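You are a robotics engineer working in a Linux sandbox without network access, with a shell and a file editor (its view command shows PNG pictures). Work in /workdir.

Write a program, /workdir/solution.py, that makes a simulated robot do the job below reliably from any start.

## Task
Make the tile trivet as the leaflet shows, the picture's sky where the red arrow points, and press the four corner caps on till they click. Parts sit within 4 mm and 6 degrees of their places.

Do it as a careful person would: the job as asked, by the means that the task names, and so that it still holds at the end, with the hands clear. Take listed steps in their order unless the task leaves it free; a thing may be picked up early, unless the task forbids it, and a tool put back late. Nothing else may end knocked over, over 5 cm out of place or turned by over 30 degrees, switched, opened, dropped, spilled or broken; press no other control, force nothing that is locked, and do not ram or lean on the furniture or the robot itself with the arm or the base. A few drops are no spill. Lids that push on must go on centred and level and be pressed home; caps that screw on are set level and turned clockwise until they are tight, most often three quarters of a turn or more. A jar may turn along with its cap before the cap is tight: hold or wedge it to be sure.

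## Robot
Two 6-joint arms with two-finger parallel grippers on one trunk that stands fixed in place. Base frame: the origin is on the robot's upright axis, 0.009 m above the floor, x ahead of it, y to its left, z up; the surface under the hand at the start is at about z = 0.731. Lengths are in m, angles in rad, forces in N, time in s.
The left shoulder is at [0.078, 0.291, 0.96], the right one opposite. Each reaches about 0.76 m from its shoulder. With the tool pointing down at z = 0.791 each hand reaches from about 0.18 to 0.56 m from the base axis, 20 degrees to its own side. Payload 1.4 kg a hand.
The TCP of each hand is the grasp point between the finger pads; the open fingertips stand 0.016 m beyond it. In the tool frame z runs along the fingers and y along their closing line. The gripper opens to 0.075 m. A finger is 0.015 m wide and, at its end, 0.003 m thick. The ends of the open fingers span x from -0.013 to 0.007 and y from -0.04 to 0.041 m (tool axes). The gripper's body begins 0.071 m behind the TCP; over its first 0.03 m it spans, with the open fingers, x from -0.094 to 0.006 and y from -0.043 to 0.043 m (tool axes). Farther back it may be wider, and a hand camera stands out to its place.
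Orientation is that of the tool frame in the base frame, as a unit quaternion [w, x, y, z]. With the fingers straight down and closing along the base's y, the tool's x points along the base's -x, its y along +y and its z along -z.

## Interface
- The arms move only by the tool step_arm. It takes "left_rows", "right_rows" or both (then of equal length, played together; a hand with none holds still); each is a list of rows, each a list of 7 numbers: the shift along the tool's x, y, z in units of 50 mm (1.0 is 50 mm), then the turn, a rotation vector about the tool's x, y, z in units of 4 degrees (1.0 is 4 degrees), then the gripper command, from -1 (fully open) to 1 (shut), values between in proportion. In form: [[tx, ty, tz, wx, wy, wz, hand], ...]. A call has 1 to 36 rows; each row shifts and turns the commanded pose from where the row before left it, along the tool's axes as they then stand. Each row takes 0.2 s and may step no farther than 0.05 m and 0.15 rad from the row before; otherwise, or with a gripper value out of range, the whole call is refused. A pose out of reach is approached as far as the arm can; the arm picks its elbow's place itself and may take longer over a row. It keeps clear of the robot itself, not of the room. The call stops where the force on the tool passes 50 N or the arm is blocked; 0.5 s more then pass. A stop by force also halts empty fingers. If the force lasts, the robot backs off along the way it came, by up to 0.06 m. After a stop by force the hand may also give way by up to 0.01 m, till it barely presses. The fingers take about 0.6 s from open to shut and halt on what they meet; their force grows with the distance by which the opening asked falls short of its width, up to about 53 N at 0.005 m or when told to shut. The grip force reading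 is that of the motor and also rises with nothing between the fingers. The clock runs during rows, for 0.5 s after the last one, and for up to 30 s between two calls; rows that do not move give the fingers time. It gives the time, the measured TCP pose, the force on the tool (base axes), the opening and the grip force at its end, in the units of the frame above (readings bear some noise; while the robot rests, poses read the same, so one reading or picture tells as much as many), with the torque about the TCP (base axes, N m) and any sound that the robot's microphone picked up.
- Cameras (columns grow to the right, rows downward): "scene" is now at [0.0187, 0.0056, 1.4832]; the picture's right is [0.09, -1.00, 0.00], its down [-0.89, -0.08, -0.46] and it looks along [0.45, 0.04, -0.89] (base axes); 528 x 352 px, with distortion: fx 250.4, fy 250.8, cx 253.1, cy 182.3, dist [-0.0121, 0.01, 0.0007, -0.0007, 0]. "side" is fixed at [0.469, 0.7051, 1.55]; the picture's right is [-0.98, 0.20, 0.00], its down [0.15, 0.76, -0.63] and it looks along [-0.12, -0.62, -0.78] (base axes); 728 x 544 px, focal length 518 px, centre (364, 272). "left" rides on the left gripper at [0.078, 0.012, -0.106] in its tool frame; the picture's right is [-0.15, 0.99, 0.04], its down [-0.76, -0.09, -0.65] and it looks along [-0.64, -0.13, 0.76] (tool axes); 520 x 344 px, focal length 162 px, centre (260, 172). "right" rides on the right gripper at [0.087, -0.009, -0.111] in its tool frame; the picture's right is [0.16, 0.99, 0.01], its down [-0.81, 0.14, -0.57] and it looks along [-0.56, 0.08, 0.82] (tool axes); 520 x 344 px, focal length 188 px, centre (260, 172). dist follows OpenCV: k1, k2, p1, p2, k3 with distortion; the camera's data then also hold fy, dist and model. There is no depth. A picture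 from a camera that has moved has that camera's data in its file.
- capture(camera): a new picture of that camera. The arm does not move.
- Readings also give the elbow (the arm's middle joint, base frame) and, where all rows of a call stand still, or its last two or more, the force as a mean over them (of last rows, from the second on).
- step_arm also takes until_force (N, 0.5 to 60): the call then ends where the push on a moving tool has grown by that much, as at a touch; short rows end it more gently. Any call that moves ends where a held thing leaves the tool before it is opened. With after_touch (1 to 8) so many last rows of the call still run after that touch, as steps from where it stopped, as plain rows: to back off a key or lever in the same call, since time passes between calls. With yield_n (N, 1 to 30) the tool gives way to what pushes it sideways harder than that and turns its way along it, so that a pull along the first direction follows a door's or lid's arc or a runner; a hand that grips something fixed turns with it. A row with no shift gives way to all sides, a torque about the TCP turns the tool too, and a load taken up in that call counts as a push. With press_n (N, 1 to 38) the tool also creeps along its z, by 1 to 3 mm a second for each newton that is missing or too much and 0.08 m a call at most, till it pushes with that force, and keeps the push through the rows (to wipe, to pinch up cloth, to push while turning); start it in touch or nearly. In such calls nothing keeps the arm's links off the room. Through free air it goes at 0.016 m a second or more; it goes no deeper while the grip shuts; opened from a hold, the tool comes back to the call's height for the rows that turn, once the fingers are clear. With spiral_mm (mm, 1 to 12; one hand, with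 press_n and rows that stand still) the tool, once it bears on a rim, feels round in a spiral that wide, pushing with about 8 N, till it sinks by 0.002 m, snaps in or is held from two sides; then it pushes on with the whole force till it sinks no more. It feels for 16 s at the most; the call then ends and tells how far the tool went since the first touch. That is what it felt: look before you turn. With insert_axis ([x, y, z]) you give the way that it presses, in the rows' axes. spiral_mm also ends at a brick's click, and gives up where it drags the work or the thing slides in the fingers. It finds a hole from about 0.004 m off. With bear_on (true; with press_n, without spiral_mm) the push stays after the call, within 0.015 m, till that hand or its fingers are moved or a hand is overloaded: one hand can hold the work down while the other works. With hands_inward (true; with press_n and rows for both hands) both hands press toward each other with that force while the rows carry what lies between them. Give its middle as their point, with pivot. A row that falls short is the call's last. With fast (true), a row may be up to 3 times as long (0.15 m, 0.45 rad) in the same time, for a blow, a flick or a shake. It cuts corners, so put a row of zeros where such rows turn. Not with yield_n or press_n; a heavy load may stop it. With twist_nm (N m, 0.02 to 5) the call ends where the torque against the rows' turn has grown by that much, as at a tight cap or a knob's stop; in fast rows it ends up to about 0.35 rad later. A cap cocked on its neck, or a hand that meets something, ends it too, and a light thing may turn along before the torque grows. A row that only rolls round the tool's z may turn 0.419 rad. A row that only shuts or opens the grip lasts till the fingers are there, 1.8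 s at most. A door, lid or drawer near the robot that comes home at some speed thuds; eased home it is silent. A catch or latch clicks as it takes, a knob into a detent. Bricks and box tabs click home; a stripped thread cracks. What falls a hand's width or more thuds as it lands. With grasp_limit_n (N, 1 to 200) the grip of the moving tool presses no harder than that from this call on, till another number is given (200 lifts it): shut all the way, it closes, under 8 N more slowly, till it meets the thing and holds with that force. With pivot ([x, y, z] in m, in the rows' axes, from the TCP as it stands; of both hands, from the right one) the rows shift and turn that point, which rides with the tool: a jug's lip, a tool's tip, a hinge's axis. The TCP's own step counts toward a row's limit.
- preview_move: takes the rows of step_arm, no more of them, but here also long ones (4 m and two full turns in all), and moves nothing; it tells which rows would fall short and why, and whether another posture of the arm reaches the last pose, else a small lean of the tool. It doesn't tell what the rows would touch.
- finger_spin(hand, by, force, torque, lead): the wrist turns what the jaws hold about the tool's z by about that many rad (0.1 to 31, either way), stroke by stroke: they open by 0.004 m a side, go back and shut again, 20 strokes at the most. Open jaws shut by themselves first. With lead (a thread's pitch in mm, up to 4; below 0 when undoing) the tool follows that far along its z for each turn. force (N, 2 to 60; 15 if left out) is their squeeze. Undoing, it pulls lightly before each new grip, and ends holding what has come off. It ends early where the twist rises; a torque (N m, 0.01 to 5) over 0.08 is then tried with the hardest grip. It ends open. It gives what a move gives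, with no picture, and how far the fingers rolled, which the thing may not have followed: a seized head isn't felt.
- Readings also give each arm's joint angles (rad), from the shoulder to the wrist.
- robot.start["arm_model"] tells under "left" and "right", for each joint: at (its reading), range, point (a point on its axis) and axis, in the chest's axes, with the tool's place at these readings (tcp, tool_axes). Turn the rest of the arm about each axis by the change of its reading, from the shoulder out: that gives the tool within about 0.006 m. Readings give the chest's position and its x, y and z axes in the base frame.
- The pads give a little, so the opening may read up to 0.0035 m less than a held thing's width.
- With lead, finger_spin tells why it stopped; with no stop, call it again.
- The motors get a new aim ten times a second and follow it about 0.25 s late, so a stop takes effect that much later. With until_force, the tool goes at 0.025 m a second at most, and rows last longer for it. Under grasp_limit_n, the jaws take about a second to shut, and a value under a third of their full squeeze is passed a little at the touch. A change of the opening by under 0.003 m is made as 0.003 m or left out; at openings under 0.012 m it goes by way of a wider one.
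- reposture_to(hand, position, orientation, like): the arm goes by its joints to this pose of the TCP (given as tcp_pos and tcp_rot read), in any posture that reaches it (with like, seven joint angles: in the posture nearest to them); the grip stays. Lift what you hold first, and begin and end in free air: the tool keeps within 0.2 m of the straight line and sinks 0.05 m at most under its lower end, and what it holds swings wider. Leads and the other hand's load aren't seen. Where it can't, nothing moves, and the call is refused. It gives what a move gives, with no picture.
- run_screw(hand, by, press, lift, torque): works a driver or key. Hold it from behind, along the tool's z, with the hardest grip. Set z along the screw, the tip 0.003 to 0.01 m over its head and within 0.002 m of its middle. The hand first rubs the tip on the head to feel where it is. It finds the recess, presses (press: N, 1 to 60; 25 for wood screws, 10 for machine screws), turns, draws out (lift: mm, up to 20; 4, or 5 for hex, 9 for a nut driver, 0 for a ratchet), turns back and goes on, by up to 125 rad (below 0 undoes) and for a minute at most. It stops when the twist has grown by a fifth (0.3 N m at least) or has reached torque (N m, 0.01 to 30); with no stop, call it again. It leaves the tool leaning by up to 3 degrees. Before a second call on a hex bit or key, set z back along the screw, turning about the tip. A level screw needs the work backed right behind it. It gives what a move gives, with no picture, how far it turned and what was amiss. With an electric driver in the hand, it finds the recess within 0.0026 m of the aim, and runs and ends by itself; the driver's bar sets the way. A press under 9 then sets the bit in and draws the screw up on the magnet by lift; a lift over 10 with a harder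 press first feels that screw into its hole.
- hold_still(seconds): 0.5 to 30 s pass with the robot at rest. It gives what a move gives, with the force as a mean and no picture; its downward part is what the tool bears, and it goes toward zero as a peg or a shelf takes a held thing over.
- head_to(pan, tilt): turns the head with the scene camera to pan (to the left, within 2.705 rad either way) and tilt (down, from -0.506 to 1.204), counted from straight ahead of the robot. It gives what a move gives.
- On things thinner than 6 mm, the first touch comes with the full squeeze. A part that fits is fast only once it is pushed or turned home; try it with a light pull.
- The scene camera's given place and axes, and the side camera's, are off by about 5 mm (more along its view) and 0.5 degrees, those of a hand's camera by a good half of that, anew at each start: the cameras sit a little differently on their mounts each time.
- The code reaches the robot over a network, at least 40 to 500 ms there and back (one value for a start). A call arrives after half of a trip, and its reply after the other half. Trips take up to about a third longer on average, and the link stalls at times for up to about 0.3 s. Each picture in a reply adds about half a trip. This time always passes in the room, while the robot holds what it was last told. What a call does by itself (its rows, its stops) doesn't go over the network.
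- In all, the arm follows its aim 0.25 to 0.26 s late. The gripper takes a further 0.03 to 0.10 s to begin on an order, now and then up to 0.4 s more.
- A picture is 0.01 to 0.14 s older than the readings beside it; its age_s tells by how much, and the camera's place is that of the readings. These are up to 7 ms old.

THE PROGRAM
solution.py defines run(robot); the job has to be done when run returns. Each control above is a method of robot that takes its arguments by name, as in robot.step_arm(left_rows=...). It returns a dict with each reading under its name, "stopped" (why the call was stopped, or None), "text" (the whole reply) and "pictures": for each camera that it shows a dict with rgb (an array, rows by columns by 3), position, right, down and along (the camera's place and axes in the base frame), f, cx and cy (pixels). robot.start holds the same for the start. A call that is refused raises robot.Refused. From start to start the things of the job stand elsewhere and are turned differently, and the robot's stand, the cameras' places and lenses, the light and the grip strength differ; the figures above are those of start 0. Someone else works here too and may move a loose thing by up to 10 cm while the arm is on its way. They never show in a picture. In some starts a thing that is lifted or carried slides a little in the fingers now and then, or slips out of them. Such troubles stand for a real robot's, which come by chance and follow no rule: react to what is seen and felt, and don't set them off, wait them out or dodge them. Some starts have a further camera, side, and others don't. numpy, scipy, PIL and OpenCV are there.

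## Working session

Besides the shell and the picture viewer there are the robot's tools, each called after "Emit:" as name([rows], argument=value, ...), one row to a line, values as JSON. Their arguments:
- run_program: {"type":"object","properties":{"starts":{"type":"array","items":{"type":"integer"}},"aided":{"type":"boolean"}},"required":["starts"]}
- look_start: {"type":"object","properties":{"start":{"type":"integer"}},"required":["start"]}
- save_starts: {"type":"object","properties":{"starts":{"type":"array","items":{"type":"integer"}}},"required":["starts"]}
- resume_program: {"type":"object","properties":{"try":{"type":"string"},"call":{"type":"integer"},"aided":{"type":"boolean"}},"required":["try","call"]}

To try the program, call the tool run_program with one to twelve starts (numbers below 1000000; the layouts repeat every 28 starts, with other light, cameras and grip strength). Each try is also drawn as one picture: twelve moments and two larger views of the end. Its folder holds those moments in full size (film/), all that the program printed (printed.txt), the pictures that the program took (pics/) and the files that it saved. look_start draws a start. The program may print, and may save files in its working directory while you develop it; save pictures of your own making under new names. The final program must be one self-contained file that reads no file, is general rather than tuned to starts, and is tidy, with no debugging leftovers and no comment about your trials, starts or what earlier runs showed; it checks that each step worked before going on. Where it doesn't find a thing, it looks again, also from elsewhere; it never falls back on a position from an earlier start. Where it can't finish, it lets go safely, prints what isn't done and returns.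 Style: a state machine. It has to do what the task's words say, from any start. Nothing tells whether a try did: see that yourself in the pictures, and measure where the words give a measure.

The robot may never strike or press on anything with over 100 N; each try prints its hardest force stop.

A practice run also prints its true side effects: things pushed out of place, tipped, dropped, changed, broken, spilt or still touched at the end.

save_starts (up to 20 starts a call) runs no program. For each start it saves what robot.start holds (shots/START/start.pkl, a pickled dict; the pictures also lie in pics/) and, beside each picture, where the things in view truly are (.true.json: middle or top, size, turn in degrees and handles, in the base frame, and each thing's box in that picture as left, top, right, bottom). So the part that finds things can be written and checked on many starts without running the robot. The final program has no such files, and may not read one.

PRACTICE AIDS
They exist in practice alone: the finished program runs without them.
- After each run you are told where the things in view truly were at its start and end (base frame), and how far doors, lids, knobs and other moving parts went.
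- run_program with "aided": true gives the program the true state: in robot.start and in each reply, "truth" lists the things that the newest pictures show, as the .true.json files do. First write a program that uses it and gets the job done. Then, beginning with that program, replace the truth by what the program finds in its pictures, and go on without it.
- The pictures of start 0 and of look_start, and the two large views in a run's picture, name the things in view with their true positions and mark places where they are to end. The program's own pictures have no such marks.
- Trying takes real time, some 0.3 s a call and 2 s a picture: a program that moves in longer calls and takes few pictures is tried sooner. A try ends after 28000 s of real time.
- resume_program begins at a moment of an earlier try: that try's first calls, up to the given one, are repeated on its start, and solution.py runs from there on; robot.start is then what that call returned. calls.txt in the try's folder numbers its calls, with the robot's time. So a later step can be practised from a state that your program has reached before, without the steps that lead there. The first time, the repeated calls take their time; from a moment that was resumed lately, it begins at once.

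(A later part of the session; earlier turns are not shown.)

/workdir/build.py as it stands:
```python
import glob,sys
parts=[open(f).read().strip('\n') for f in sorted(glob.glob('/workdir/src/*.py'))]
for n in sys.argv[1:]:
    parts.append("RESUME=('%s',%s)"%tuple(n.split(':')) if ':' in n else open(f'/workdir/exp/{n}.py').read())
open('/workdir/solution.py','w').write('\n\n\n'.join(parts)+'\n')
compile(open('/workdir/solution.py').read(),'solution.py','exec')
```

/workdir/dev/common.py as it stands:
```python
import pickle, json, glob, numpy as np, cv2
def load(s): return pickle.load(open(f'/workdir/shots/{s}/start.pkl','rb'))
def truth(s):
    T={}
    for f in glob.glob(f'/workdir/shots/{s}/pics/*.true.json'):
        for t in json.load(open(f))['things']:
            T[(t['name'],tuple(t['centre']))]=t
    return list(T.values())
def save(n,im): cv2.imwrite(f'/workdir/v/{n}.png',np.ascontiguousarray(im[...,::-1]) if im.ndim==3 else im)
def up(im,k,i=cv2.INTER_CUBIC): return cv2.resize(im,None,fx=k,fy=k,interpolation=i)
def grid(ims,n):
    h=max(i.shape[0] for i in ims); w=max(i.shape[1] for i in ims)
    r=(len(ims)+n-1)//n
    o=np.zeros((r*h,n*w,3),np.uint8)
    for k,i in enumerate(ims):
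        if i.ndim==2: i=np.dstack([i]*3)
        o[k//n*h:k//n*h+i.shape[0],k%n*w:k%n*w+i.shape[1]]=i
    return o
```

```bash
cd /workdir && cat src/70_skills.py; cat src/40_arm.py
```

```text
# ---------------------------------------------------------------- handling

HEAD_TILT = 1.05
DRAG_FORCE = {"rail": 3.0, "tile": 3.0, "cap": 1.0}


class Handler:
    """Moves the arms over the table, and handles the loose parts."""

    def __init__(self, robot):
        self.robot = robot
        self.arms = [Arm(robot, side) for side in SHOULDERS]
        self.arm = self.arms[0]  # the one at work
        self.table = None
        self.pan, self.scene_error = None, shift()

    def travel(self, arm, goal):
        """Takes the hand to the goal, round what may be tall and over all else."""
        table, path = self.table, arm.route(goal, 0)
        if table:
            points = hand_points(max(arm.width, arm.opening))
            if arm.load:
                points = np.r_[points, carried(arm.hold, arm.load.shape.underside)]
            paths = np.array([arm.route(goal, pull) for pull in np.linspace(0, 0.2, 6)])
            points = carried(paths, points)
            depth = table.walls[map_cells(points)].max(2)
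            best = (np.maximum(depth.max(1) - depth[0, [0, -1]].max(), 4 * MM)
                    + 0.1 * (~arm.reaches(paths[:, 15:-15], -0.05)).mean(1)).argmin()
            ground = table.relief(arm.load)[map_cells(points[best])] + table.height
            lift = (ground + 0.01 - points[best, ..., 2]).max(1).clip(0, 0.12)
            path = raised(paths[best], ndimage.uniform_filter1d(ndimage.maximum_filter1d(lift, 25), 13))
        arm.follow(np.r_[straight(arm.pose, path[0]), path, straight(path[-1], goal)], 0.04)
        arm.settle(goal, 6 * MM, most_strain=0.05)

    def park(self, arm):
        outward = np.sign(SHOULDERS[arm.side][1])
        aside = hand_at(level(0.2, 0.56 * outward, 0.96, 1.1 * outward))
        if length(origin(aside) - origin(arm.pose)) > 0.03:
            self.travel(arm, aside)

    def call(self, arm, goal):
        """Brings an arm to the goal with the other one out of the way."""
        self.park(next(other for other in self.arms if other is not arm))
        self.arm = arm
        self.travel(arm, goal)

    def overview(self, pan=0.0):
        """The scene camera's picture with both arms out of the way."""
        for arm in sorted(self.arms, key=lambda arm: -abs(arm.pose[1, 3])):
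            self.park(arm)
        if pan != self.pan:
            self.robot.head_to(pan=pan, tilt=HEAD_TILT)
            self.pan = pan
        picture = self.robot.capture(camera="scene")["pictures"]["scene"]
        return View(picture, camera_pose(picture) @ self.scene_error)

    def sight(self, view, part, shape, reach, turn=0.0):
        """How well, at best, a loose part in a hand camera's picture fits a shape, and at which pose."""
        table, plain, finds = self.table, self.table.view_for(shape, view), []
        for rest in table.rests(part):
            guess, score = plain.search(shape if table.on_table(part) else shape.trimmed(), rest @ spin(Z, turn),
                                        reach + abs(rest - part.pose)[2, 3], SMALL_TURNS[shape.kind], 1.5 * MM)
            pose, share = (plain if shape.kind == "cap" else view).measure(shape, guess, table.solids(part))
            finds.append(((score + share) * (min(score, share) > 0.3) - 0.08 * bool(finds), pose))
        return max(finds, key=lambda find: find[0])

    def locate(self, view, part, reach, least):
        """Measures a loose part in a hand camera's picture."""
        if self.table.camouflaged(part):
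            self.table.spot_on_board(view, part)
        else:
            merit, pose = self.sight(view, part, part.shape, reach)
            if merit < least - 0.15 * (part.name == "cap"):
                self.table.doubt(part)
            else:
                part.pose = pose
        if part.pose is None:
            raise Setback(f"the {part.name} is not where it was seen")

    def check_posture(self, view, rail):
        """Sees whether a rail lies upright or on one of its sides."""
        believed, _ = self.sight(view, rail, rail.shape, 0.025)
        postures = (rail.upright, 0), (rail.upright.on_side, 0), (rail.upright.on_side, np.pi)
        merit, pose, shape = max(((*self.sight(view, rail, shape, 0.025, turn), shape) for shape, turn in postures),
                                 key=lambda find: find[0])
        if merit > max(believed + 0.03, 1.1):
            rail.shape, rail.pose, rail.sighting, rail.score = shape, pose, None, FAIR_LIKENESS
            raise Setback(f"the {rail.name} lies on another face")

    def approach(self, move, opening):
        """Brings the hand just above its grasp on a loose part, steering by eye."""
        _, arm, part, grasp, _ = move
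        arm.opening = opening
        self.call(arm, raised(part.pose @ grasp, HOVER))
        view = arm.look()
        if part.shape.kind == "tile" and self.table.on_table(part):
            self.table.identify_tile(view, part)
        if part.shape.kind == "rail" and part.maybe_fallen:
            self.check_posture(view, part)
        self.locate(view, part, 0.025, 1.1)
        if part.shape.kind == "rail" and self.table.on_table(part):
            self.table.identify_rail(view, part)
        for attempt in range(5):
            if not arm.reaches(part.pose @ grasp, 0.01):
                break
            arm.go(raised(part.pose @ grasp, part.shape.size[2] + 5 * MM))
            self.locate(arm.look(), part, 0.01, 0.9)
            if length((origin(part.pose @ grasp) - origin(arm.pose))[:2]) < (2 + 0.4 * attempt) * MM:
                return
        raise Setback(f"the hand does not get over the {part.name}")

    def touch_down(self, depth):
        """Lowers the hand until it rests lightly on something, about this far below."""
        arm, aim = self.arm, self.arm.pose[2, 3] - depth - 2 * MM
        arm.nudge(-UP * (depth + 2 * MM))
        for _ in range(8):
            before, aim = arm.pose[2, 3], aim - 2 * MM
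            arm.nudge(-UP * 2 * MM)
            if before - arm.pose[2, 3] < 0.5 * MM:
                if before - aim > 5 * MM:  # or the fingers would snap down as they open
                    arm.nudge(UP * (before - aim - 3 * MM))
                return
        raise Setback("found nothing to rest on")

    def rise(self, height):
        self.arm.settle(raised(self.arm.pose, height), 5 * MM, most_strain=0.15)

    def let_go(self, room=6 * MM):
        arm = self.arm
        arm.grip(arm.width + room)
        if arm.load and abs(arm.pose[2, 1]) > 0.6:  # one finger is under the part
            arm.nudge(arm.pose[:3, 2] * [-0.03, -0.03, 0], 0.015)
        arm.load = arm.hold = None
        self.rise(0.025)

    def pick(self, move):
        _, arm, part, grasp, _ = move
        self.approach(move, opening_for(part.shape))
        arm.settle(part.pose @ grasp, 1.2 * MM)
        arm.grip(0)
        if not part.shape.thinnest - 4 * MM < arm.width < 2 * part.shape.size[1] + 2 * MM:
            raise Setback(f"the fingers missed the {part.name}")
        along, _, deep = origin(inverse(arm.pose) @ part.pose) - origin(inverse(grasp))
        arm.load, arm.hold = part, shift(along, 0, deep) @ inverse(grasp)
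        part.sighting, part.score = None, FAIR_LIKENESS
        arm.go(raised(arm.pose, 0.02))
        self.check_hold(arm.look())

    def check_hold(self, view):
        """Measures how the part sits in the fingers."""
        arm, shape = self.arm, self.arm.load.shape
        if not arm.holds():
            raise Setback(f"the {arm.load.name} slipped out")
        turn, spread = np.arctan2(-arm.hold[1, 0], arm.hold[1, 1]), IN_HAND * OUTLINE_ONLY
        if shape.kind != "cap":
            turn, spread = np.round(turn / (90 * DEG)) * 90 * DEG, IN_HAND
        slides = shift(*combinations(np.arange(-12, 13) * MM, [-MM, 0, MM]))
        slides = slides[length(origin(slides)) < shape.size[0] / 3]
        held = arm.hold @ spin(Z, turn)
        still, slid = (view.fit(shape, guess, spread)
                       for guess in (arm.pose @ held, view.choose(shape, arm.pose @ slides @ held)))
        pose, share = slid if slid[1] > still[1] + 0.03 else still
        if share > 0.4:
            arm.hold = inverse(arm.pose) @ pose @ spin(Z, -turn)
        elif shape.kind != "cap":  # a dark cap hardly stands out from the fingers
            raise Setback(f"the {arm.load.name} has shifted in the fingers")

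    def put_down(self, goal):
        """Sets the held part on the table."""
        arm, part = self.arm, self.arm.load
        self.travel(arm, raised(goal @ inverse(arm.hold), HOVER))
        if not arm.holds():
            raise Setback(f"the {part.name} slipped out")
        for _ in range(2):
            arm.go(raised(goal @ inverse(arm.hold), 4 * MM))
            height = (arm.pose @ arm.hold - goal)[2, 3]
            if height < 8 * MM:
                break
        if height > 8 * MM and len(self.table.vain_tries) < 4:
            raise Setback(f"something lies under the {part.name}")
        self.touch_down(min(height, 4 * MM))
        part.pose = flat(arm.pose @ arm.hold, self.table.height)
        self.let_go(0.02 if part.name == "cap" else JAW_ROOM)

    def cap_top(self, part):
        """The way that a loose cap's top points, from two low views; zero if these do not tell."""
        (radius, _, height), (arm, hands) = part.shape.size, low_views(self.table, part)
        attitudes = spin(Z, np.r_[0, 0, COMPASS]) @ spin(Y, np.r_[0, np.pi, 0 * COMPASS + np.pi / 2])
        bodies = carried(attitudes, part.shape.edges[:, :3] - UP * height / 2)
        bodies = np.concatenate([scale * bodies for scale in (0.85, 0.92, 1, 1.08)])
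        arm.opening, fits = 0, np.zeros(len(attitudes))
        for hand in hands:
            self.call(arm, raised(hand, HOVER))
            arm.settle(hand, 3 * MM)
            fits += arm.look().coverage(bodies + origin(part.pose) + UP * radius).reshape(4, -1).max(0)
            self.rise(HOVER)
        return attitudes[fits.argmax(), :3, 2] * (fits.max() > 0.8)

    def drag(self, move):
        """Slides a part along with the shut fingers bearing on it."""
        _, arm, part, touch, goal = move
        way = origin(goal) - origin(part.pose)
        self.approach(move, 0)
        arm.settle(raised(part.pose @ touch, 8 * MM), 2 * MM)
        arm.go(part.pose @ touch)
        self.table.vain_tries.append(arm.pose)  # should the part stay where it is
        arm.press(DRAG_FORCE[part.shape.kind])
        arm.nudge(way * (1 + 4 * MM / length(way)))
        arm.press(0)
        part.pose = flat(shift(*way) @ part.pose, goal[2, 3])
        part.sighting, part.score = None, GOOD_LIKENESS
        self.rise(0.03)
# ---------------------------------------------------------------- the arms

TIP = shift(z=0.016)
WIDEST = 0.075
ROW_UNITS = np.repeat([0.05, 4 * DEG], 3)
LOST_MOTION = np.array([0.0052, 0.0055, 0.001, 0.001, 0.0033, 0.002])  # to friction and play
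STIFFNESS = np.array([70, 70, 70, 10, 10, 10])  # of the joints, in N m per rad
HARDEST_PRESS = 45
FINGER = MM * np.array([[9, -1.5, 17], [-9, -1.5, 17], [9, 5, 17], [9, 14, -15], [9, 34, -52],
                        [9, 34, -72], [-90, -1.5, -72]])
PALM = MM * np.array([[8, 70, -58], [8, -70, -58], [0, 60, -160], [0, -60, -160]])


def hand_at(spot, tilt=0.0, roll=0.0):
    """The tool pose with the fingertips at a spot, closing along its y, leaning along its x."""
    return spot @ spin(X, roll) @ spin(Y, -np.asarray(tilt)) @ DOWN @ inverse(TIP)


def windup_for(side, joints, force):
    """How far the aim has to lead the joints for the fingertips to bear straight down."""
    heights = (forward(side, joints[..., None, :] + 1e-4 * np.eye(7, 6)) @ TIP)[..., 2, 3]
    return force * (heights[..., 6:] - heights[..., :6]) / 1e-4 / STIFFNESS


class Arm:
    """One arm with its gripper and camera. Its poses are true ones, not readings."""

    overhang = 0.0  # how much farther the fingertips stand out than the camera's views suggest

    def __init__(self, robot, side):
        self.robot, self.side = robot, side
        self.errors = np.zeros(len(ERROR_SPREAD))
        self.swing, self.lead, self.windup = 0.0, np.zeros(6), np.zeros(6)
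        self.note(robot.start)
        self.opening, self.clicked = self.width, False
        self.load = self.hold = None  # the part in the fingers, and its pose in the tool's frame

    def note(self, reply):
        w, x, y, z = reply[self.side + "_tcp_rot"]
        self.reading = shift(*reply[self.side + "_tcp_pos"])
        self.reading[:3, :3] = Rotation.from_quat([x, y, z, w]).as_matrix()
        self.joints = backward(self.side, self.reading)
        # The first joint's link trails its motor by the play in the gear.
        self.swing = np.clip(self.swing, self.joints[0] - BACKLASH, self.joints[0] + BACKLASH)
        self.joints[0] = self.swing
        self.width = reply[self.side + "_width"]

    @property
    def pose(self):
        return self.pose_at(self.joints)

    def pose_at(self, joints):
        return true_pose(self.side, joints, self.errors) @ shift(z=self.overhang)

    def joints_for(self, pose):
        pose = inverse(arm_mount(self.side, self.errors)) @ pose @ shift(z=-self.overhang)
        joints = backward(self.side, pose, JOINTS_LOW[2] + max(self.errors[2], 0))
        return joints - joint_errors(joints - joint_errors(joints, self.errors), self.errors)

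    def reaches(self, pose, margin=0.06):
        joints, margin = self.joints_for(pose), margin * np.array([1, 1, 3, 1, 1, 1])
        return ((joints > JOINTS_LOW + margin) & (joints < JOINTS_HIGH - margin)).all(-1)

    def play(self, steps):
        """Sends steps (shift and turn in the tool's axes) as rows; returns the last reply."""
        rows = [[*(step / ROW_UNITS).tolist(), float(1 - 2 * min(self.opening / WIDEST, 1))]
                for step in steps]
        for first in range(0, len(rows), 36):
            reply = self.robot.step_arm(**{self.side + "_rows": rows[first:first + 36]})
            self.note(reply)
            self.clicked |= any(sound in str(reply.get("heard")) for sound in ("snap", "click"))
            if reply["stopped"]:
                self.lead = self.windup = np.zeros(6)
                raise Setback(reply["stopped"])
        return reply

    def drive(self, joints):
        """Sends a row for each set of joint angles, aiming ahead by the motion that gets lost."""
        aims = [self.joints + self.lead]
        for before, after in zip([self.joints, *joints], joints):
            self.lead = np.clip(self.lead + 1.5 * (after - before), -LOST_MOTION, LOST_MOTION)
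            aims.append(after + self.lead)
        aims = forward(self.side, np.array(aims))
        return self.play(between(aims[:-1], aims[1:]))

    def follow(self, path, stride):
        """Moves through closely spaced poses, slowing down toward the last."""
        joints = np.r_[[self.joints], self.joints_for(path).clip(JOINTS_LOW, JOINTS_HIGH)]
        poses = forward(self.side, joints)
        steps = between(poses[:-1], poses[1:])
        rows = np.r_[0, np.cumsum(np.maximum(length(steps[:, :3]) / stride, length(steps[:, 3:]) / 0.11))]
        left = np.r_[np.arange(int(rows[-1]), 0, -1), 0.3, 0]
        marks = rows[-1] - left[left <= rows[-1]]
        return self.drive(np.column_stack([np.interp(marks, rows, joint) for joint in joints.T]))

    def go(self, goal, stride=0.012):
        """Moves along a straight line."""
        self.follow(straight(self.pose, goal), stride)

    def route(self, goal, pull):
        """Poses on a way to the goal that draws in by pull, but keeps off the arm's own column."""
        shoulder, stage = SHOULDERS[self.side], np.linspace(-0.25, 1.25, 90)
        share = stage.clip(0, 1)
        poses = self.pose_at(self.joints + np.outer(share, self.joints_for(goal) - self.joints))
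        swung = origin(poses) - shoulder
        x, y, z = (swung[0] + np.outer(share, swung[-1] - swung[0])).T
        radius = np.maximum(np.hypot(x, y) - pull * (1 - 4 * np.abs(stage - share)),
                            np.minimum(length(swung[:, :2]), 0.3))
        bearing = np.arctan2(y, x)
        poses = spin(Z, bearing - np.arctan2(swung[:, 1], swung[:, 0])) @ poses
        poses[:, :3, 3] = shoulder + np.c_[radius * np.cos(bearing), radius * np.sin(bearing), z]
        return poses

    def settle(self, goal, tolerance, most_strain=0.025):
        """Goes to the goal and takes up what the soft joints leave over.

        Returns the strain: how far beyond the goal that has put the aim.
        """
        strain = np.zeros(3)
        self.go(goal)
        for attempt in range(6):
            miss = origin(goal) - origin(self.pose)
            if length(miss) < tolerance * (1 + 0.15 * attempt):
                break
            strain += miss
            if length(strain) > most_strain:
                raise Setback("something is in the hand's way")
            self.go(goal)
        return strain

    def nudge(self, vector, stride=0.005):
        """Shifts the aim by a vector; against something, that makes a light push."""
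        return self.follow(straight(self.pose, shift(*vector) @ self.pose), stride)

    def stir(self, radius):
        """Leads the aim round a level spiral, out and back in."""
        angle = np.linspace(0, 4 * np.pi, 60)
        out = radius * np.sin(angle / 4)
        self.follow(shift(out * np.cos(angle), out * np.sin(angle)) @ self.pose, 0.005)

    def press(self, force):
        """Winds the joints up so that the resting fingertips bear straight down with this force."""
        windup = windup_for(self.side, self.joints, force)
        rows = int(np.abs(windup - self.windup).sum() / 0.04) + 3
        aims = forward(self.side, self.joints + np.linspace(self.windup, windup, rows))
        reply = self.play(np.r_[between(aims[:-1], aims[1:]), np.zeros((1, 6))])
        if not force or "out of reach" not in reply["text"]:
            self.windup = windup

    def press_home(self):
        """Bears down harder and harder until there is a click, and tells whether there was."""
        with contextlib.suppress(Setback):  # a stop only means that the arm can press no harder
            for force in range(10, HARDEST_PRESS + 1, 5):
                if not self.clicked:
                    self.press(force)
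        self.press(0)
        return self.clicked

    def grip(self, opening):
        self.opening = opening
        self.play(np.zeros((2, 6)))

    def holds(self):
        return self.load is not None and not self.opening and self.width > self.load.shape.thinnest - 4 * MM

    def camera_at(self, joints, mount, errors):
        return true_pose(self.side, joints, errors) @ mount @ from_twist(errors[CAMERA_MOUNT])

    def look(self):
        picture = self.robot.capture(camera=self.side)["pictures"][self.side]
        self.mount = inverse(self.reading) @ camera_pose(picture)
        pose, view = self.pose, View(picture, self.camera_at(self.joints, self.mount, self.errors))
        for hand in 1, -1:
            view.blank(carried(pose, (FINGER + [0, self.width / 2, 0]) * [1, hand, 1]))
        view.blank(carried(pose, PALM))
        return view


def sightings_in(looks, shape, board, least):
    """For each arm's best looks at the board: joints, camera mount and the board in that camera."""
    sightings, fits = {arm: [] for arm, *_ in looks}, []
    for arm, joints, mount, view in looks:
        view.pose = arm.camera_at(joints, mount, arm.errors)
        guess, _ = view.search(shape, board, 0.06, SMALL_TURNS["board"], 3 * MM)
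        found, share = view.fit(shape, guess, np.repeat([0.02, 0.1], 3), radii=(10, 6, 4, 2, 2))
        fits.append((share, arm, (joints, mount, inverse(view.pose) @ found)))
    for share, arm, sighting in sorted(fits, key=lambda fit: -fit[0]):
        if share > (0.8 if len(sightings[arm]) > least else 0.5):  # glare can hide the finer lines
            sightings[arm].append(sighting)
    if min(map(len, sightings.values())) < least:
        raise Setback("too few good views of the board")
    return sightings


def calibrate(sightings, board):
    """Finds the arms' errors from their sightings of the resting board.

    Returns the board's true pose and the factor by which the kit is larger than assumed.
    """
    arms = list(sightings)
    spread = np.r_[0.012, 0.012, 0.02, 0.008, 0.03, np.tile(ERROR_SPREAD, len(arms))]
    noise = np.repeat([0.35 * MM, 0.09 * DEG], 3)

    def unpack(values):
        values = values * spread
        return board @ level(*values[:4]), 1 + values[4], values[5:].reshape(len(arms), -1)

    def misfit(values):
        place, factor, all_errors = unpack(values)
        misses = [values]
        for arm, errors in zip(arms, all_errors):
            joints, mounts, seen = map(np.array, zip(*sightings[arm]))
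            seen[:, :3, 3] *= factor
            misses += list(between(place, arm.camera_at(joints, mounts, errors) @ seen) / noise)
        return np.concatenate(misses)

    place, factor, all_errors = unpack(least_squares(misfit, 0 * spread, loss="soft_l1", f_scale=2,
                                                     ftol=1e-5).x)
    for arm, errors in zip(arms, all_errors):
        arm.errors = errors
    return place, factor
```

```bash
cd /workdir && cat exp/rec.py; echo ------; cat sb; echo -----; cat lg; echo ----; cat dev/replay.py; echo ----; cat dev/pp.py; echo ----; cat dev/fin2.py; echo ---; cat dev/sub.py; ls exp
```

```text
# ---- development wrapper: trace, record, checkpoints
import pickle as _pk, os as _os, time as _tm, sys as _sys
np.set_printoptions(precision=1,suppress=True,linewidth=250)
_U=np.repeat([MM,DEG],3)
class _Rec:
    def __init__(s,robot,n=0):
        s.r=robot; s.start=robot.start; s.Refused=robot.Refused; s.n=n; s.t=0; s.last={}
        s.k=0; s.f=open('rec.pkl','wb'); s.keep('start',{},robot.start)
    def keep(s,name,k,r):
        q={a:b for a,b in r.items() if a not in('pictures',)}
        q['pictures']={c:{a:b for a,b in p.items() if a!='rgb'} for c,p in (r.get('pictures') or {}).items()}
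        if name=='capture':
            for c,p in r['pictures'].items(): q['pictures'][c]['png']=cv2.imencode('.png',np.asarray(p['rgb']))[1]
        _pk.dump((s.n,name,k,q),s.f); s.f.flush()
        if s.f.tell()>25e6: s.k+=1; s.f=open('rec.pkl.%02d'%s.k,'wb')
    def __getattr__(s,name):
        def f(**k):
            s.n+=1; r=getattr(s.r,name)(**k); s.t=r.get('time_s',s.t); s.keep(name,k,r)
            if name!='capture': s.last=r
            ex=[l for l in r.get('text','').split('\n') if any(w in l for w in('sound','click','thud','heard'))]
            if r.get('stopped') or ex: LOG('  !!',r.get('stopped'),ex)
            return r
        return f
_G={'log':None,'rob':None,'depth':0,'draw':None}
def LOG(*a):
    print(_G['rob'].n,' '*_G['depth'],*[round(float(x),2) if isinstance(x,(float,np.floating)) else x for x in a],file=_G['log'],flush=True)
def _wrap(cls,name,pre=None,post=None):
    if not hasattr(cls,name): return
    f=getattr(cls,name)
    def g(s,*a,**k):
        if pre: pre(s,*a,**k)
        _G['depth']+=1
        try: r=f(s,*a,**k)
        finally: _G['depth']-=1
        if post: post(r,s,*a,**k)
        return r
    g.__name__=name; setattr(cls,name,g)
def _fitlog(r,v,sh,g,*a,**k):
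    LOG('fit',sh.kind,between(g,r[0])/_U,r[1])
    e=sh.edges_from(origin(inverse(r[0])@v.pose)); P=carried(r[0],e[:,:3])
    with open('fits.pkl','ab') as f: _pk.dump((_G['rob'].n,sh.kind,v.pixels(P).astype(np.float32),v.shows(P),v.pose,g,r[0],sh.unit,sh.size),f)
_wrap(View,'fit',post=_fitlog)
_wrap(View,'search',post=lambda r,v,sh,g,*a:v.pose[2,3]<1.3 and a[-1]!=3*MM and LOG('search',sh.kind,(between(g,r[0])/_U)[[0,1,5]],r[1]))
def _looklog(v,a):
    with open('looks.pkl','ab') as f: _pk.dump((_G['rob'].n,a.side,v.pose,a.pose,a.width),f)
_wrap(Arm,'look',post=_looklog)
def _n0(s,*a,**k): s._p=s.pose
_wrap(Arm,'nudge',_n0,lambda r,s,v,*a,**k:LOG('nudge',v/MM,k or '','->',(origin(s.pose)-origin(s._p))/MM,between(s._p,s.pose)[3:]/DEG,np.array(r[s.side+'_contact_force'])))
_wrap(Arm,'go',_n0,lambda r,s,g,*a,**k:LOG('go',(origin(g)-origin(s._p))/MM,'left',(origin(g)-origin(s.pose))/MM,between(s.pose,g)[3:]/DEG))
_wrap(Arm,'grip',_n0,lambda r,s,o,**k:LOG('grip',o/MM,s.width/MM,(origin(s.pose)-origin(s._p))/MM))
_wrap(Handler,'travel',lambda s,a,g,*r,**k:LOG('travel',a.side,origin(g)/MM,a.joints_for(g)))
for _n in 'pick put_down let_go touch_down align fit_rail lay_tile push_tile press_cap fingers_to tow drag thread peck true_up view_board'.split():
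    _wrap(Job,_n,lambda s,*a,_n=_n,**k:LOG(_n))
_wrap(Job,'sight',post=lambda r,s,v,p,sh,re,t=0:p.maybe_fallen and sh.kind=='rail' and re>.02 and LOG('POSTURE','up' if sh is p.upright else 'side',round(t),r[0]))
_wrap(Job,'offset',post=lambda r,*a:LOG('offset',r.ravel()/MM))
_wrap(Job,'misplacement',post=lambda r,s,v,b,p,sl:LOG('MISPL',p.name,r[0]/[MM,MM,DEG],r[1]))
_wrap(Arm,'press',_n0,lambda r,s,f:LOG('press',f,(origin(s.pose)-origin(s._p))/MM,between(s._p,s.pose)[3:]/DEG,np.array(_G['rob'].last[s.side+'_contact_force']),s.width/MM,s.clicked))
_wrap(Job,'probe',post=lambda r,s,a:LOG('GAP',s.arm.side,r/MM))
_wrap(Job,'cap_top',post=lambda r,s,p:LOG('TOP',r,origin(p.pose)/MM))
def _cov(r,v,b):
    f=r.reshape(4,-1).max(0); LOG('COVER up %.2f inv %.2f side %.2f %d'%(f[0],f[1],f[2:].max(),15*f[2:].argmax()))
    with open('cover.pkl','ab') as fl: _pk.dump((_G['rob'].n,v.pose,b.mean((0,1))),fl)
_wrap(View,'coverage',post=_cov)
_wrap(Arm,'stir',_n0,lambda r,s,f:LOG('stir',f/MM,(origin(s.pose)-origin(s._p))/MM))
def _d0(T,*a): T._m=T.missing()
def _d1(r,T,v,least):
    m=T._m; del T._m
    if m: LOG('FOUND',len(v),least,'; '.join(p.name.replace('tile ','t').replace(' of row ','r')+(' none' if p.pose is None else ' %d,%d,%d %d %.2f'%(*(origin(p.pose)-UP*T.height)/MM,heading(p.pose)/DEG,p.score)) for p in m))
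_wrap(Table,'discover',_d0,_d1)
_cal=calibrate
def calibrate(si,b):
    r=_cal(si,b); LOG('CAL',origin(r[0])/MM,r[1],[len(v) for v in si.values()])
    for a in si: LOG('CAL',a.side,a.errors/ERROR_SPREAD)
    return r
def _state(name):
    def pre(s):
        LOG('STATE',name,s.steps[0][0] if s.steps else '','t=%d real=%d'%(_G['rob'].t,_tm.time()-_G['t0']))
        if name in('build','move_over','draw_in','move_board','right_rail'): c=s.move; LOG('STATE  move',c.cost,c.arm.side,c.part.name,origin(c.part.pose)[:2]/MM,round(heading(c.part.pose)/DEG),'->',origin(c.goal)[:2]/MM,round(heading(c.goal)/DEG),'tilt',np.arcsin(c.grasp[2,0])/DEG)
        if name=='plan':
            _os.makedirs('ck',exist_ok=True)
            with open('ck/%d.pkl'%_G['rob'].n,'wb') as f: _P(f).dump({k:v for k,v in s.__dict__.items() if k not in('move',)})
    return pre
class _P(_pk.Pickler):
    def persistent_id(s,o):
        if o is _G['rob']: return 'robot'
        if isinstance(o,type) and globals().get(o.__name__) is o: return o.__name__
class _L(_pk.Unpickler):
    def persistent_load(s,i): return _G['rob'] if i=='robot' else globals()[i]
for _n in 'measure_up survey plan move_over build recover inspect move_board draw_in right_cap right_rail feel_board look_around finish give_up'.split(): _wrap(Job,_n,_state(_n))
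_print=print
def print(*a,**k):
    if 'file' not in k and _G['log']: LOG('PRINT',*a)
    _print(*a,**k)
RESUME=None
def run(robot):
    _G['log']=open('log.txt','w'); _G['t0']=_tm.time(); _G['rob']=rob=_Rec(robot,RESUME[1] if RESUME else 0)
    job=Job(rob); _G['job']=job
    if RESUME:
        job.__dict__.update(_L(open('/workdir/runs/%s/ck/%d.pkl'%RESUME,'rb')).load())
        T=job.table; N=Table(T.arms,T.unit/MM,T.board.pose); T.board.shape=N.board.shape
        for p,q in zip(T.parts,N.parts):
            p.shape=p.upright=q.shape
            for k,v in q.__dict__.items(): p.__dict__.setdefault(k,v)
            if p.slot is not None: T.board.shape=T.board.shape.joined(p.shape,p.slot)
        for k,v in N.__dict__.items(): T.__dict__.setdefault(k,v)
        if 'after_resume' in globals(): return after_resume(job)
    job.run(job.plan if RESUME else job.measure_up)
------
#!/bin/bash
# sb RUNPREFIX : setbacks per try
for d in runs/$1*; do r=$(basename $d); echo -n "== $r snaps $(grep -c 'heard: snap' $d/log.txt): "; ./lg $r 0 99999 PRINT | sed -E 's/PRINT (Setback: )?//; s/tile ([1-4]) of row ([1-3])/t\1r\2/g; s/the //g; s/ is not where it was seen/ notthere/; s/stopped in row.*held thing left.*/SLIP/; s/something is in hand.s way/blocked/; s/hand does not get over/notover/' | cut -c1-60 | tr '\n' ';'; echo; done
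-----
#!/bin/bash
# lg RUN from to [grep]
awk -v a=${2:-0} -v b=${3:-99999} '$1>=a && $1<=b' /workdir/runs/$1/log.txt | sed 's/  */ /g; s/\[ /[/g; s/ \]/]/g; s/-0\.\([] ]\)/0\1/g; s/\.\([] ]\)/\1/g' | grep -E "${4:-.}" | cut -c1-200
----
"""replay.py RUN [x0,y0,x1,y1,zoom,cols] calls...: recorded pictures with fit overlays ('-' before a call: no overlay)"""
import sys,pickle,os,glob,numpy as np,cv2
from common import save,up,grid
def stream(run,name):
    g=glob.glob(f'/workdir/runs/{run}/{name}') or glob.glob(f'/workdir/runs/{run}*/{name}'); out=[]
    if not g: return out
    for n in [g[0]]+sorted(glob.glob(g[0]+'.*')):
        f=open(n,'rb')
        while True:
            try: out.append(pickle.load(f))
            except Exception: break
    return out
def records(run): return stream(run,'rec.pkl')
def pic(r):
    for c,p in r['pictures'].items():
        if 'png' in p: p=dict(p); p['rgb']=cv2.imdecode(p['png'],1); return c,p
def dots(im,spots,crop,z,col=(0,255,0)):
    for u,v in (spots-crop[:2]+.5)*z-.5:
        if 0<=u<im.shape[1] and 0<=v<im.shape[0]: cv2.circle(im,(int(u*16),int(v*16)),16 if z>2.5 else 8,col,-1,cv2.LINE_AA,4)
def show(run,calls,crop=(0,0,528,352),z=1.4,n=2):
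    R={r[0]:r for r in records(run)}; x0,y0,x1,y1=crop; F=stream(run,'fits.pkl'); ims=[]
    for c in calls:
        im=up(pic(R[abs(c)][3])[1]['rgb'][y0:y1,x0:x1],z)
        for f in F:
            if f[0]==c: dots(im,f[2][f[3]],np.array(crop),z,(0,200,255) if f[1]=='board' else (0,255,0))
        cv2.putText(im,str(abs(c)),(4,16),0,.6,(255,255,0),2); ims.append(im)
    save('a',grid(ims,n))
if __name__=='__main__':
    a=sys.argv[2:]; k={}
    if ',' in a[0]: v=eval(a.pop(0)); k=dict(crop=v[:4],z=v[4],n=v[5])
    show(sys.argv[1],[int(c) for c in a],**k)
----
"""pp.py RUN n n ... -> v/a.png from pics/"""
import sys,glob,cv2,numpy as np
ims=[]
for n in sys.argv[2:]:
    f=glob.glob('/workdir/runs/%s/pics/%03d_*.png'%(sys.argv[1],int(n)))[0]; im=cv2.imread(f)
    if 'scene' in f: im=im[90:245,150:385]
    im=cv2.resize(im,(400,265),interpolation=cv2.INTER_AREA if 'scene' not in f else cv2.INTER_CUBIC); cv2.putText(im,n,(4,14),0,.5,(0,255,255),1); ims.append(im)
ims+=[0*ims[0]]*(-len(ims)%4)
cv2.imwrite('/workdir/v/a.png',np.vstack([np.hstack(ims[i:i+4]) for i in range(0,len(ims),4)]))
----
"""fin2.py PREFIX: last hand picture of the trivet of clean runs, rectified"""
import sys,glob,os,json; sys.path.insert(0,'/workdir')
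exec('\n\n'.join(open(f).read() for f in sorted(glob.glob('/workdir/src/*.py'))))
def load(f):
    p=json.load(open(f[:-4]+'.json')); p['rgb']=cv2.imread(f)[...,::-1]; return p
ims=[]
for run in sorted(glob.glob('/workdir/runs/%s*'%sys.argv[1])):
    fs=sorted(glob.glob(run+'/pics/*.png'),key=lambda f:int(os.path.basename(f).split('_')[0]))
    f=[f for f in fs if 'left' in f or 'right' in f][-1]
    im=cv2.imread(f)[:270,60:460]; cv2.putText(im,run.split('start')[1],(4,14),0,.5,(0,255,255),1); ims.append(im)
ims+=[0*ims[0]]*(-len(ims)%4)
cv2.imwrite('/workdir/v/a.png',np.vstack([np.hstack(ims[i:i+4]) for i in range(0,len(ims),4)]))
---
def sub(f,a,b):
    import glob
    f=glob.glob('/workdir/src/%s*.py'%f)[0] if f[0].isdigit() else f
    s=open(f).read(); assert s.count(a)==1,(f,a,s.count(a)); open(f,'w').write(s.replace(a,b))
def span(f,a,b,new):
    import glob
    f=glob.glob('/workdir/src/%s*.py'%f)[0] if f[0].isdigit() else f
    s=open(f).read(); assert s.count(a)==1,(f,a,s.count(a)); i=s.index(a); j=s.index(b,i+1) if b else len(s); open(f,'w').write(s[:i]+new+s[j:])
base.py
e1.py
e10.py
e11.py
e12.py
e13.py
e14.py
e15.py
e16.py
e17.py
e2.py
e3.py
e4.py
e5.py
e6.py
e7.py
e8.py
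e9.py
over.py
rec.py
```

```bash
cd /workdir && python dev/fin2.py 048 && cp v/a.png v/fin048.png; cp solution.py dev/solution_048.py; ls runs/048_start127/pics | grep png | sed 's/.png//' | sort -n | tr '\n' ' '
```

```text
000_left 000_right 000_scene 000_side 007_scene 009_left 013_left 016_left 020_left 023_left 027_left 030_left 034_left 037_left 041_left 044_left 048_left 051_left 054_right 060_right 064_right 067_right 071_right 074_right 078_right 081_right 085_right 088_right 092_right 095_right 099_right 103_scene 104_scene 105_scene 108_scene 110_scene 112_scene 115_right 118_right 124_left 127_left 130_left 136_right 139_right 142_right 146_right 154_scene 157_left 171_scene 174_left 176_left 182_left 185_left 188_left 190_left 202_left 212_scene 215_right 220_scene 222_scene 224_scene 226_scene 228_right 232_right 237_left 240_left 243_left 249_right 252_right 255_right 259_right 264_scene 266_scene 268_scene 270_scene 272_right 275_right 281_left 284_left 287_left 292_right 295_right 298_right 302_scene 304_scene 306_scene 308_scene 310_right 313_right 319_left 322_left 325_left 330_right 333_right 336_right 342_left 347_scene 349_scene 351_scene 353_scene 355_right 358_right 363_left 367_left 370_left 375_right 378_right 381_right 385_scene 387_scene 389_scene 391_scene 393_right 396_right 401_left 404_left 407_left 413_right 416_right 419_right 422_scene 424_scene 426_scene 428_scene 430_right 433_right 438_left 441_left 444_left 449_right 452_right 455_right 459_right 464_scene 466_scene 468_scene 470_scene 472_right 475_right 480_left 483_left 486_left 491_right 494_right 498_right 501_scene 503_scene 505_scene 507_scene 509_right 512_right 517_left 520_left 523_left 528_right 531_right 534_right 538_scene 540_scene 542_scene 544_scene 546_right 549_right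 554_left 557_left 560_left 565_right 568_right 571_right 575_scene 577_scene 579_scene 581_scene 583_right 586_right 591_left 594_left 597_left 602_right 605_right 608_right 612_scene 614_scene 616_scene 618_scene 620_right 623_right 628_left 631_left 634_left 639_right 642_right 645_right 649_scene 
```

View /workdir/v/fin048.png

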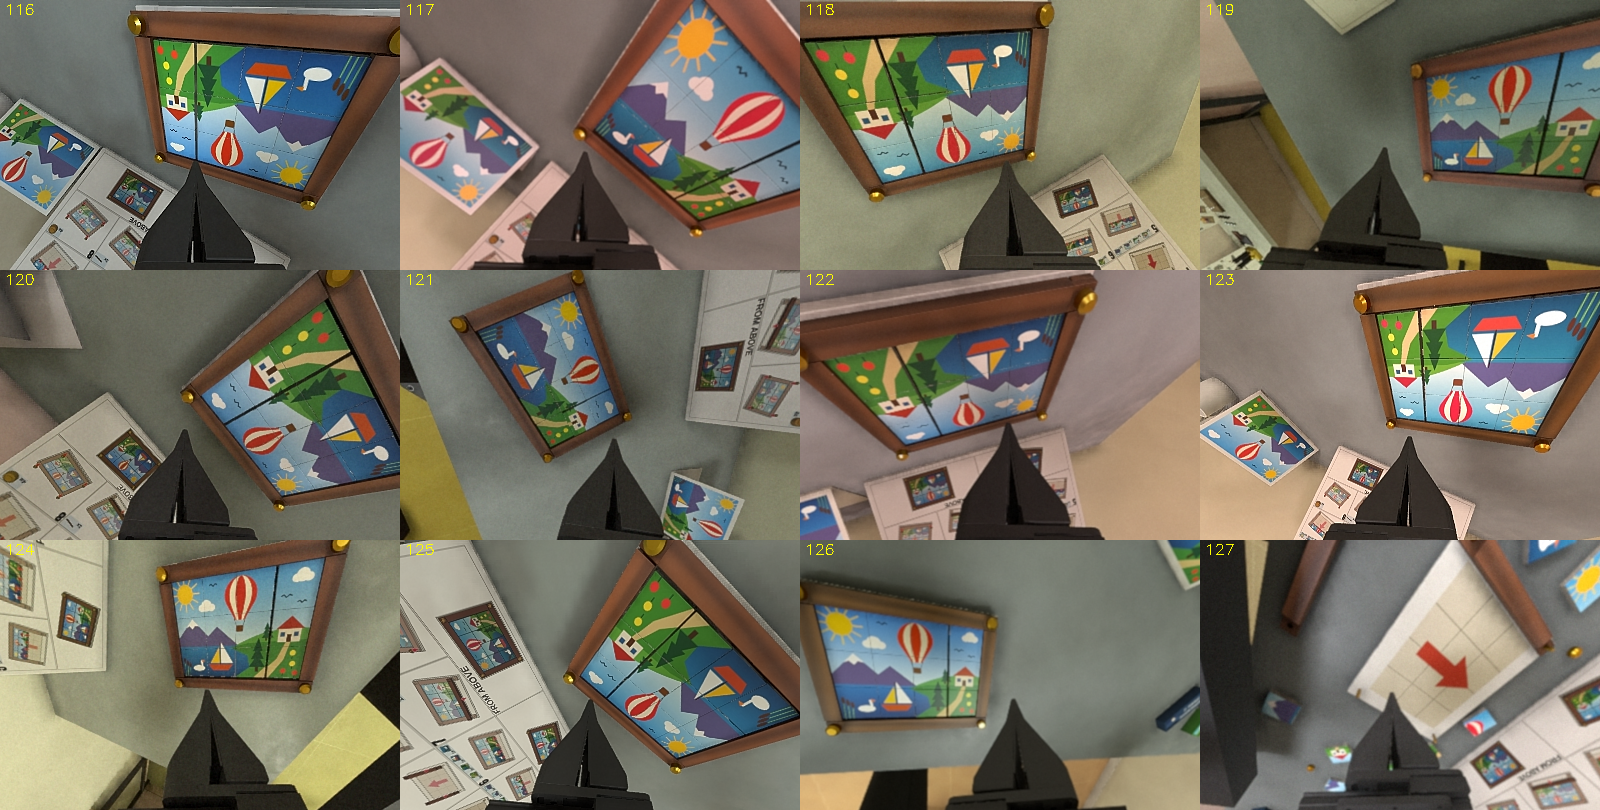

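```bash
cd /workdir && python build.py rec && python dev/pp.py 048_start127 112 115 118 130 139 142 146 157 212 215 228 232 255 259 342 459
```

```text
(no output)
```

View /workdir/v/a.png

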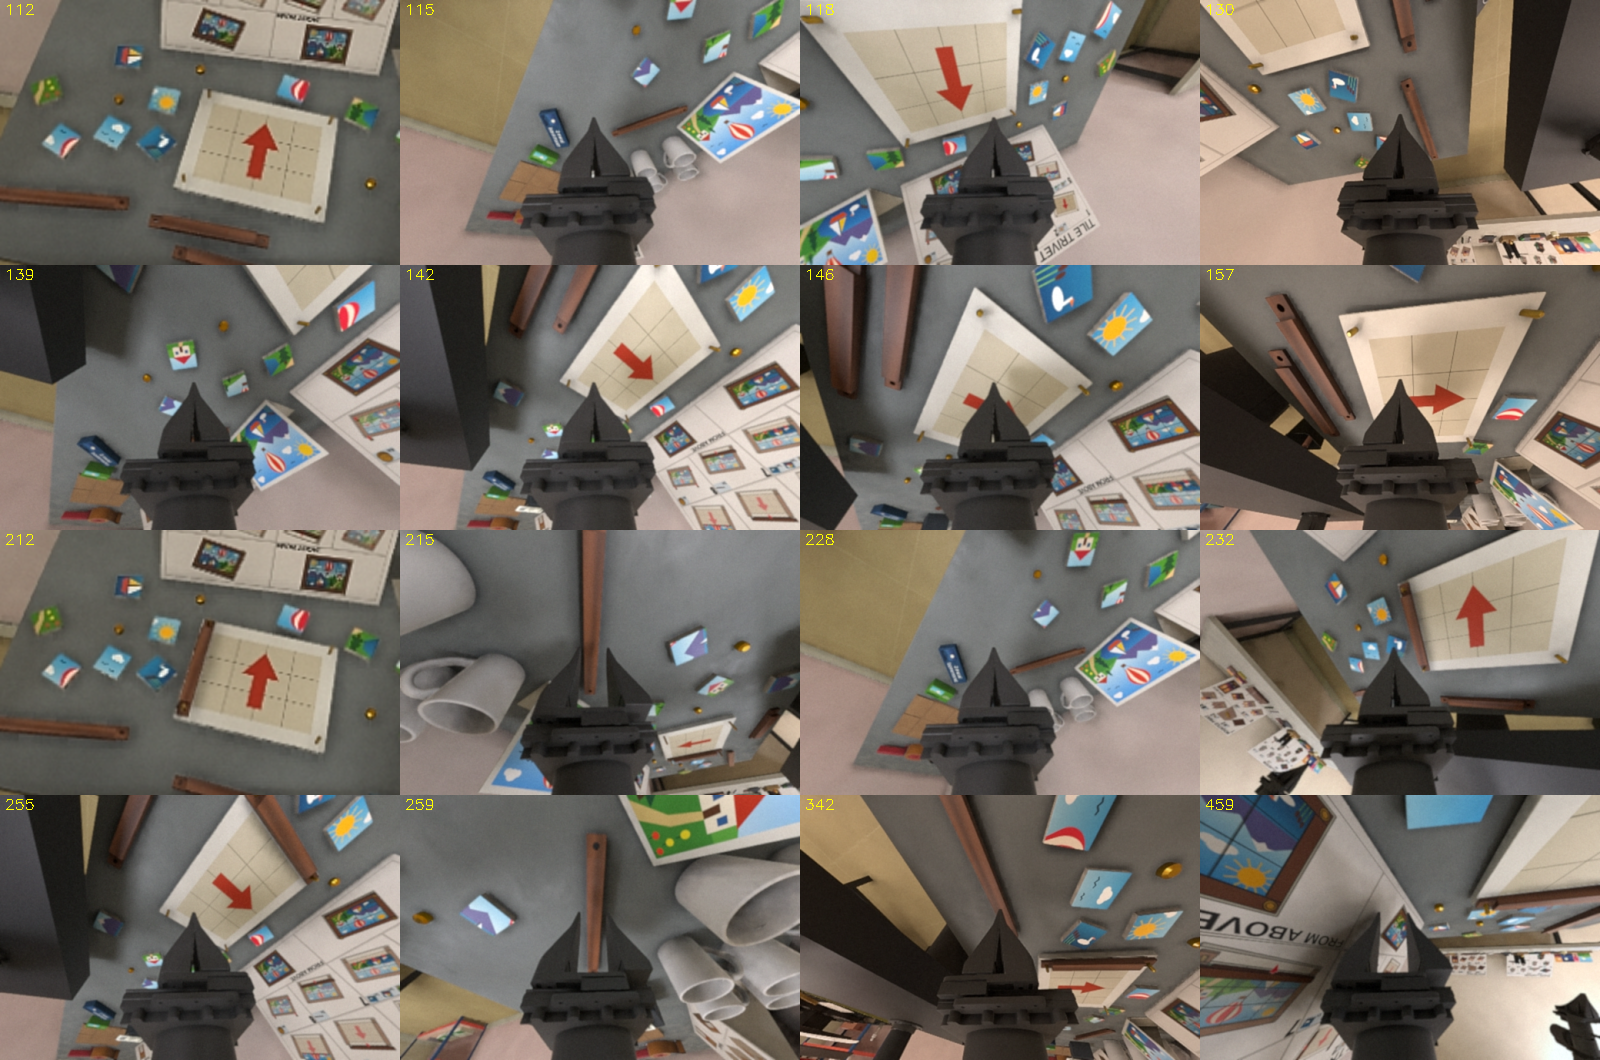

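Emit:
run_program(starts=[127], aided=false)

```text
start 127: the program ran to its end; ended at 1314 s after 608 calls; force stops 0; side effects: none; picture: runs/049_start127/film.png
truly, at the start (base frame, m): trivet board middle [0.407, -0.103, 0.762], turned -104.0 degrees; short rail middle [0.206, -0.053, 0.75], turned 75.0 degrees; long rail middle [0.317, 0.242, 0.75], turned 86.0 degrees; short rail middle [0.265, -0.014, 0.75], turned -100.0 degrees; long rail middle [0.429, -0.62, 0.75], turned 49.0 degrees; sun tile middle [0.517, 0.069, 0.748], turned 79.0 degrees; cloud tile middle [0.428, 0.25, 0.748], turned -122.0 degrees; balloon tile middle [0.544, -0.175, 0.748], turned 67.0 degrees; birds tile middle [0.446, 0.16, 0.748], turned -118.0 degrees; peak tile middle [0.18, -0.285, 0.748], turned 75.0 degrees; ridge tile middle [0.323, -0.506, 0.748], turned -96.0 degrees; basket tile middle [0.439, -0.386, 0.748], turned -132.0 degrees; house tile middle [0.302, -0.372, 0.748], turned -147.0 degrees; swan tile middle [0.425, 0.078, 0.748], turned -43.0 degrees; boat tile middle [0.62, 0.145, 0.748], turned 178.0 degrees; fir tile middle [0.491, -0.301, 0.748], turned 60.0 degrees
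truly, at the end (base frame, m): trivet board middle [0.407, -0.103, 0.762], turned -104.0 degrees; short rail middle [0.206, -0.053, 0.75], turned 75.0 degrees; long rail middle [0.317, 0.242, 0.75], turned 86.0 degrees; short rail middle [0.435, 0.007, 0.765], turned -14.0 degrees; long rail middle [0.429, -0.62, 0.75], turned 49.0 degrees; sun tile middle [0.517, 0.069, 0.748], turned 79.0 degrees; cloud tile middle [0.428, 0.25, 0.748], turned -122.0 degrees; balloon tile middle [0.544, -0.175, 0.748], turned 67.0 degrees; birds tile middle [0.446, 0.16, 0.748], turned -118.0 degrees; peak tile middle [0.18, -0.285, 0.748], turned 75.0 degrees; ridge tile middle [0.323, -0.506, 0.748], turned -96.0 degrees; basket tile middle [0.439, -0.386, 0.748], turned -132.0 degrees; house tile middle [0.302, -0.372, 0.748], turned -147.0 degrees; swan tile middle [0.425, 0.078, 0.748], turned -43.0 degrees; boat tile middle [0.62, 0.145, 0.748], turned 178.0 degrees; fir tile middle [0.491, -0.301, 0.748], turned 60.0 degrees
Setback: the short rail looks different from close by
Setback: the short rail looks different from close by
Setback: no short rail in sight
Setback: no short rail in sight
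Setback: the short rail looks different from close by
Setback: the short rail is not where it was seen
Setback: no short rail in sight
Setback: no short rail in sight
Setback: no short rail in sight
Setback: no short rail in sight
Setback: no short rail in sight
Setback: no short rail in sight
Not done: short rail, long rail, tile 1 of row 1, tile 2 of row 1, tile 3 of row 1, tile 4 of row 1, tile 1 of row 2, tile 2 of row 2, tile 3 of row 2, tile 4 of row 2, tile 1 of row 3, tile 2 of row 3, tile 3 of row 3, tile 4 of row 3, long rail, cap, cap, cap, cap
```

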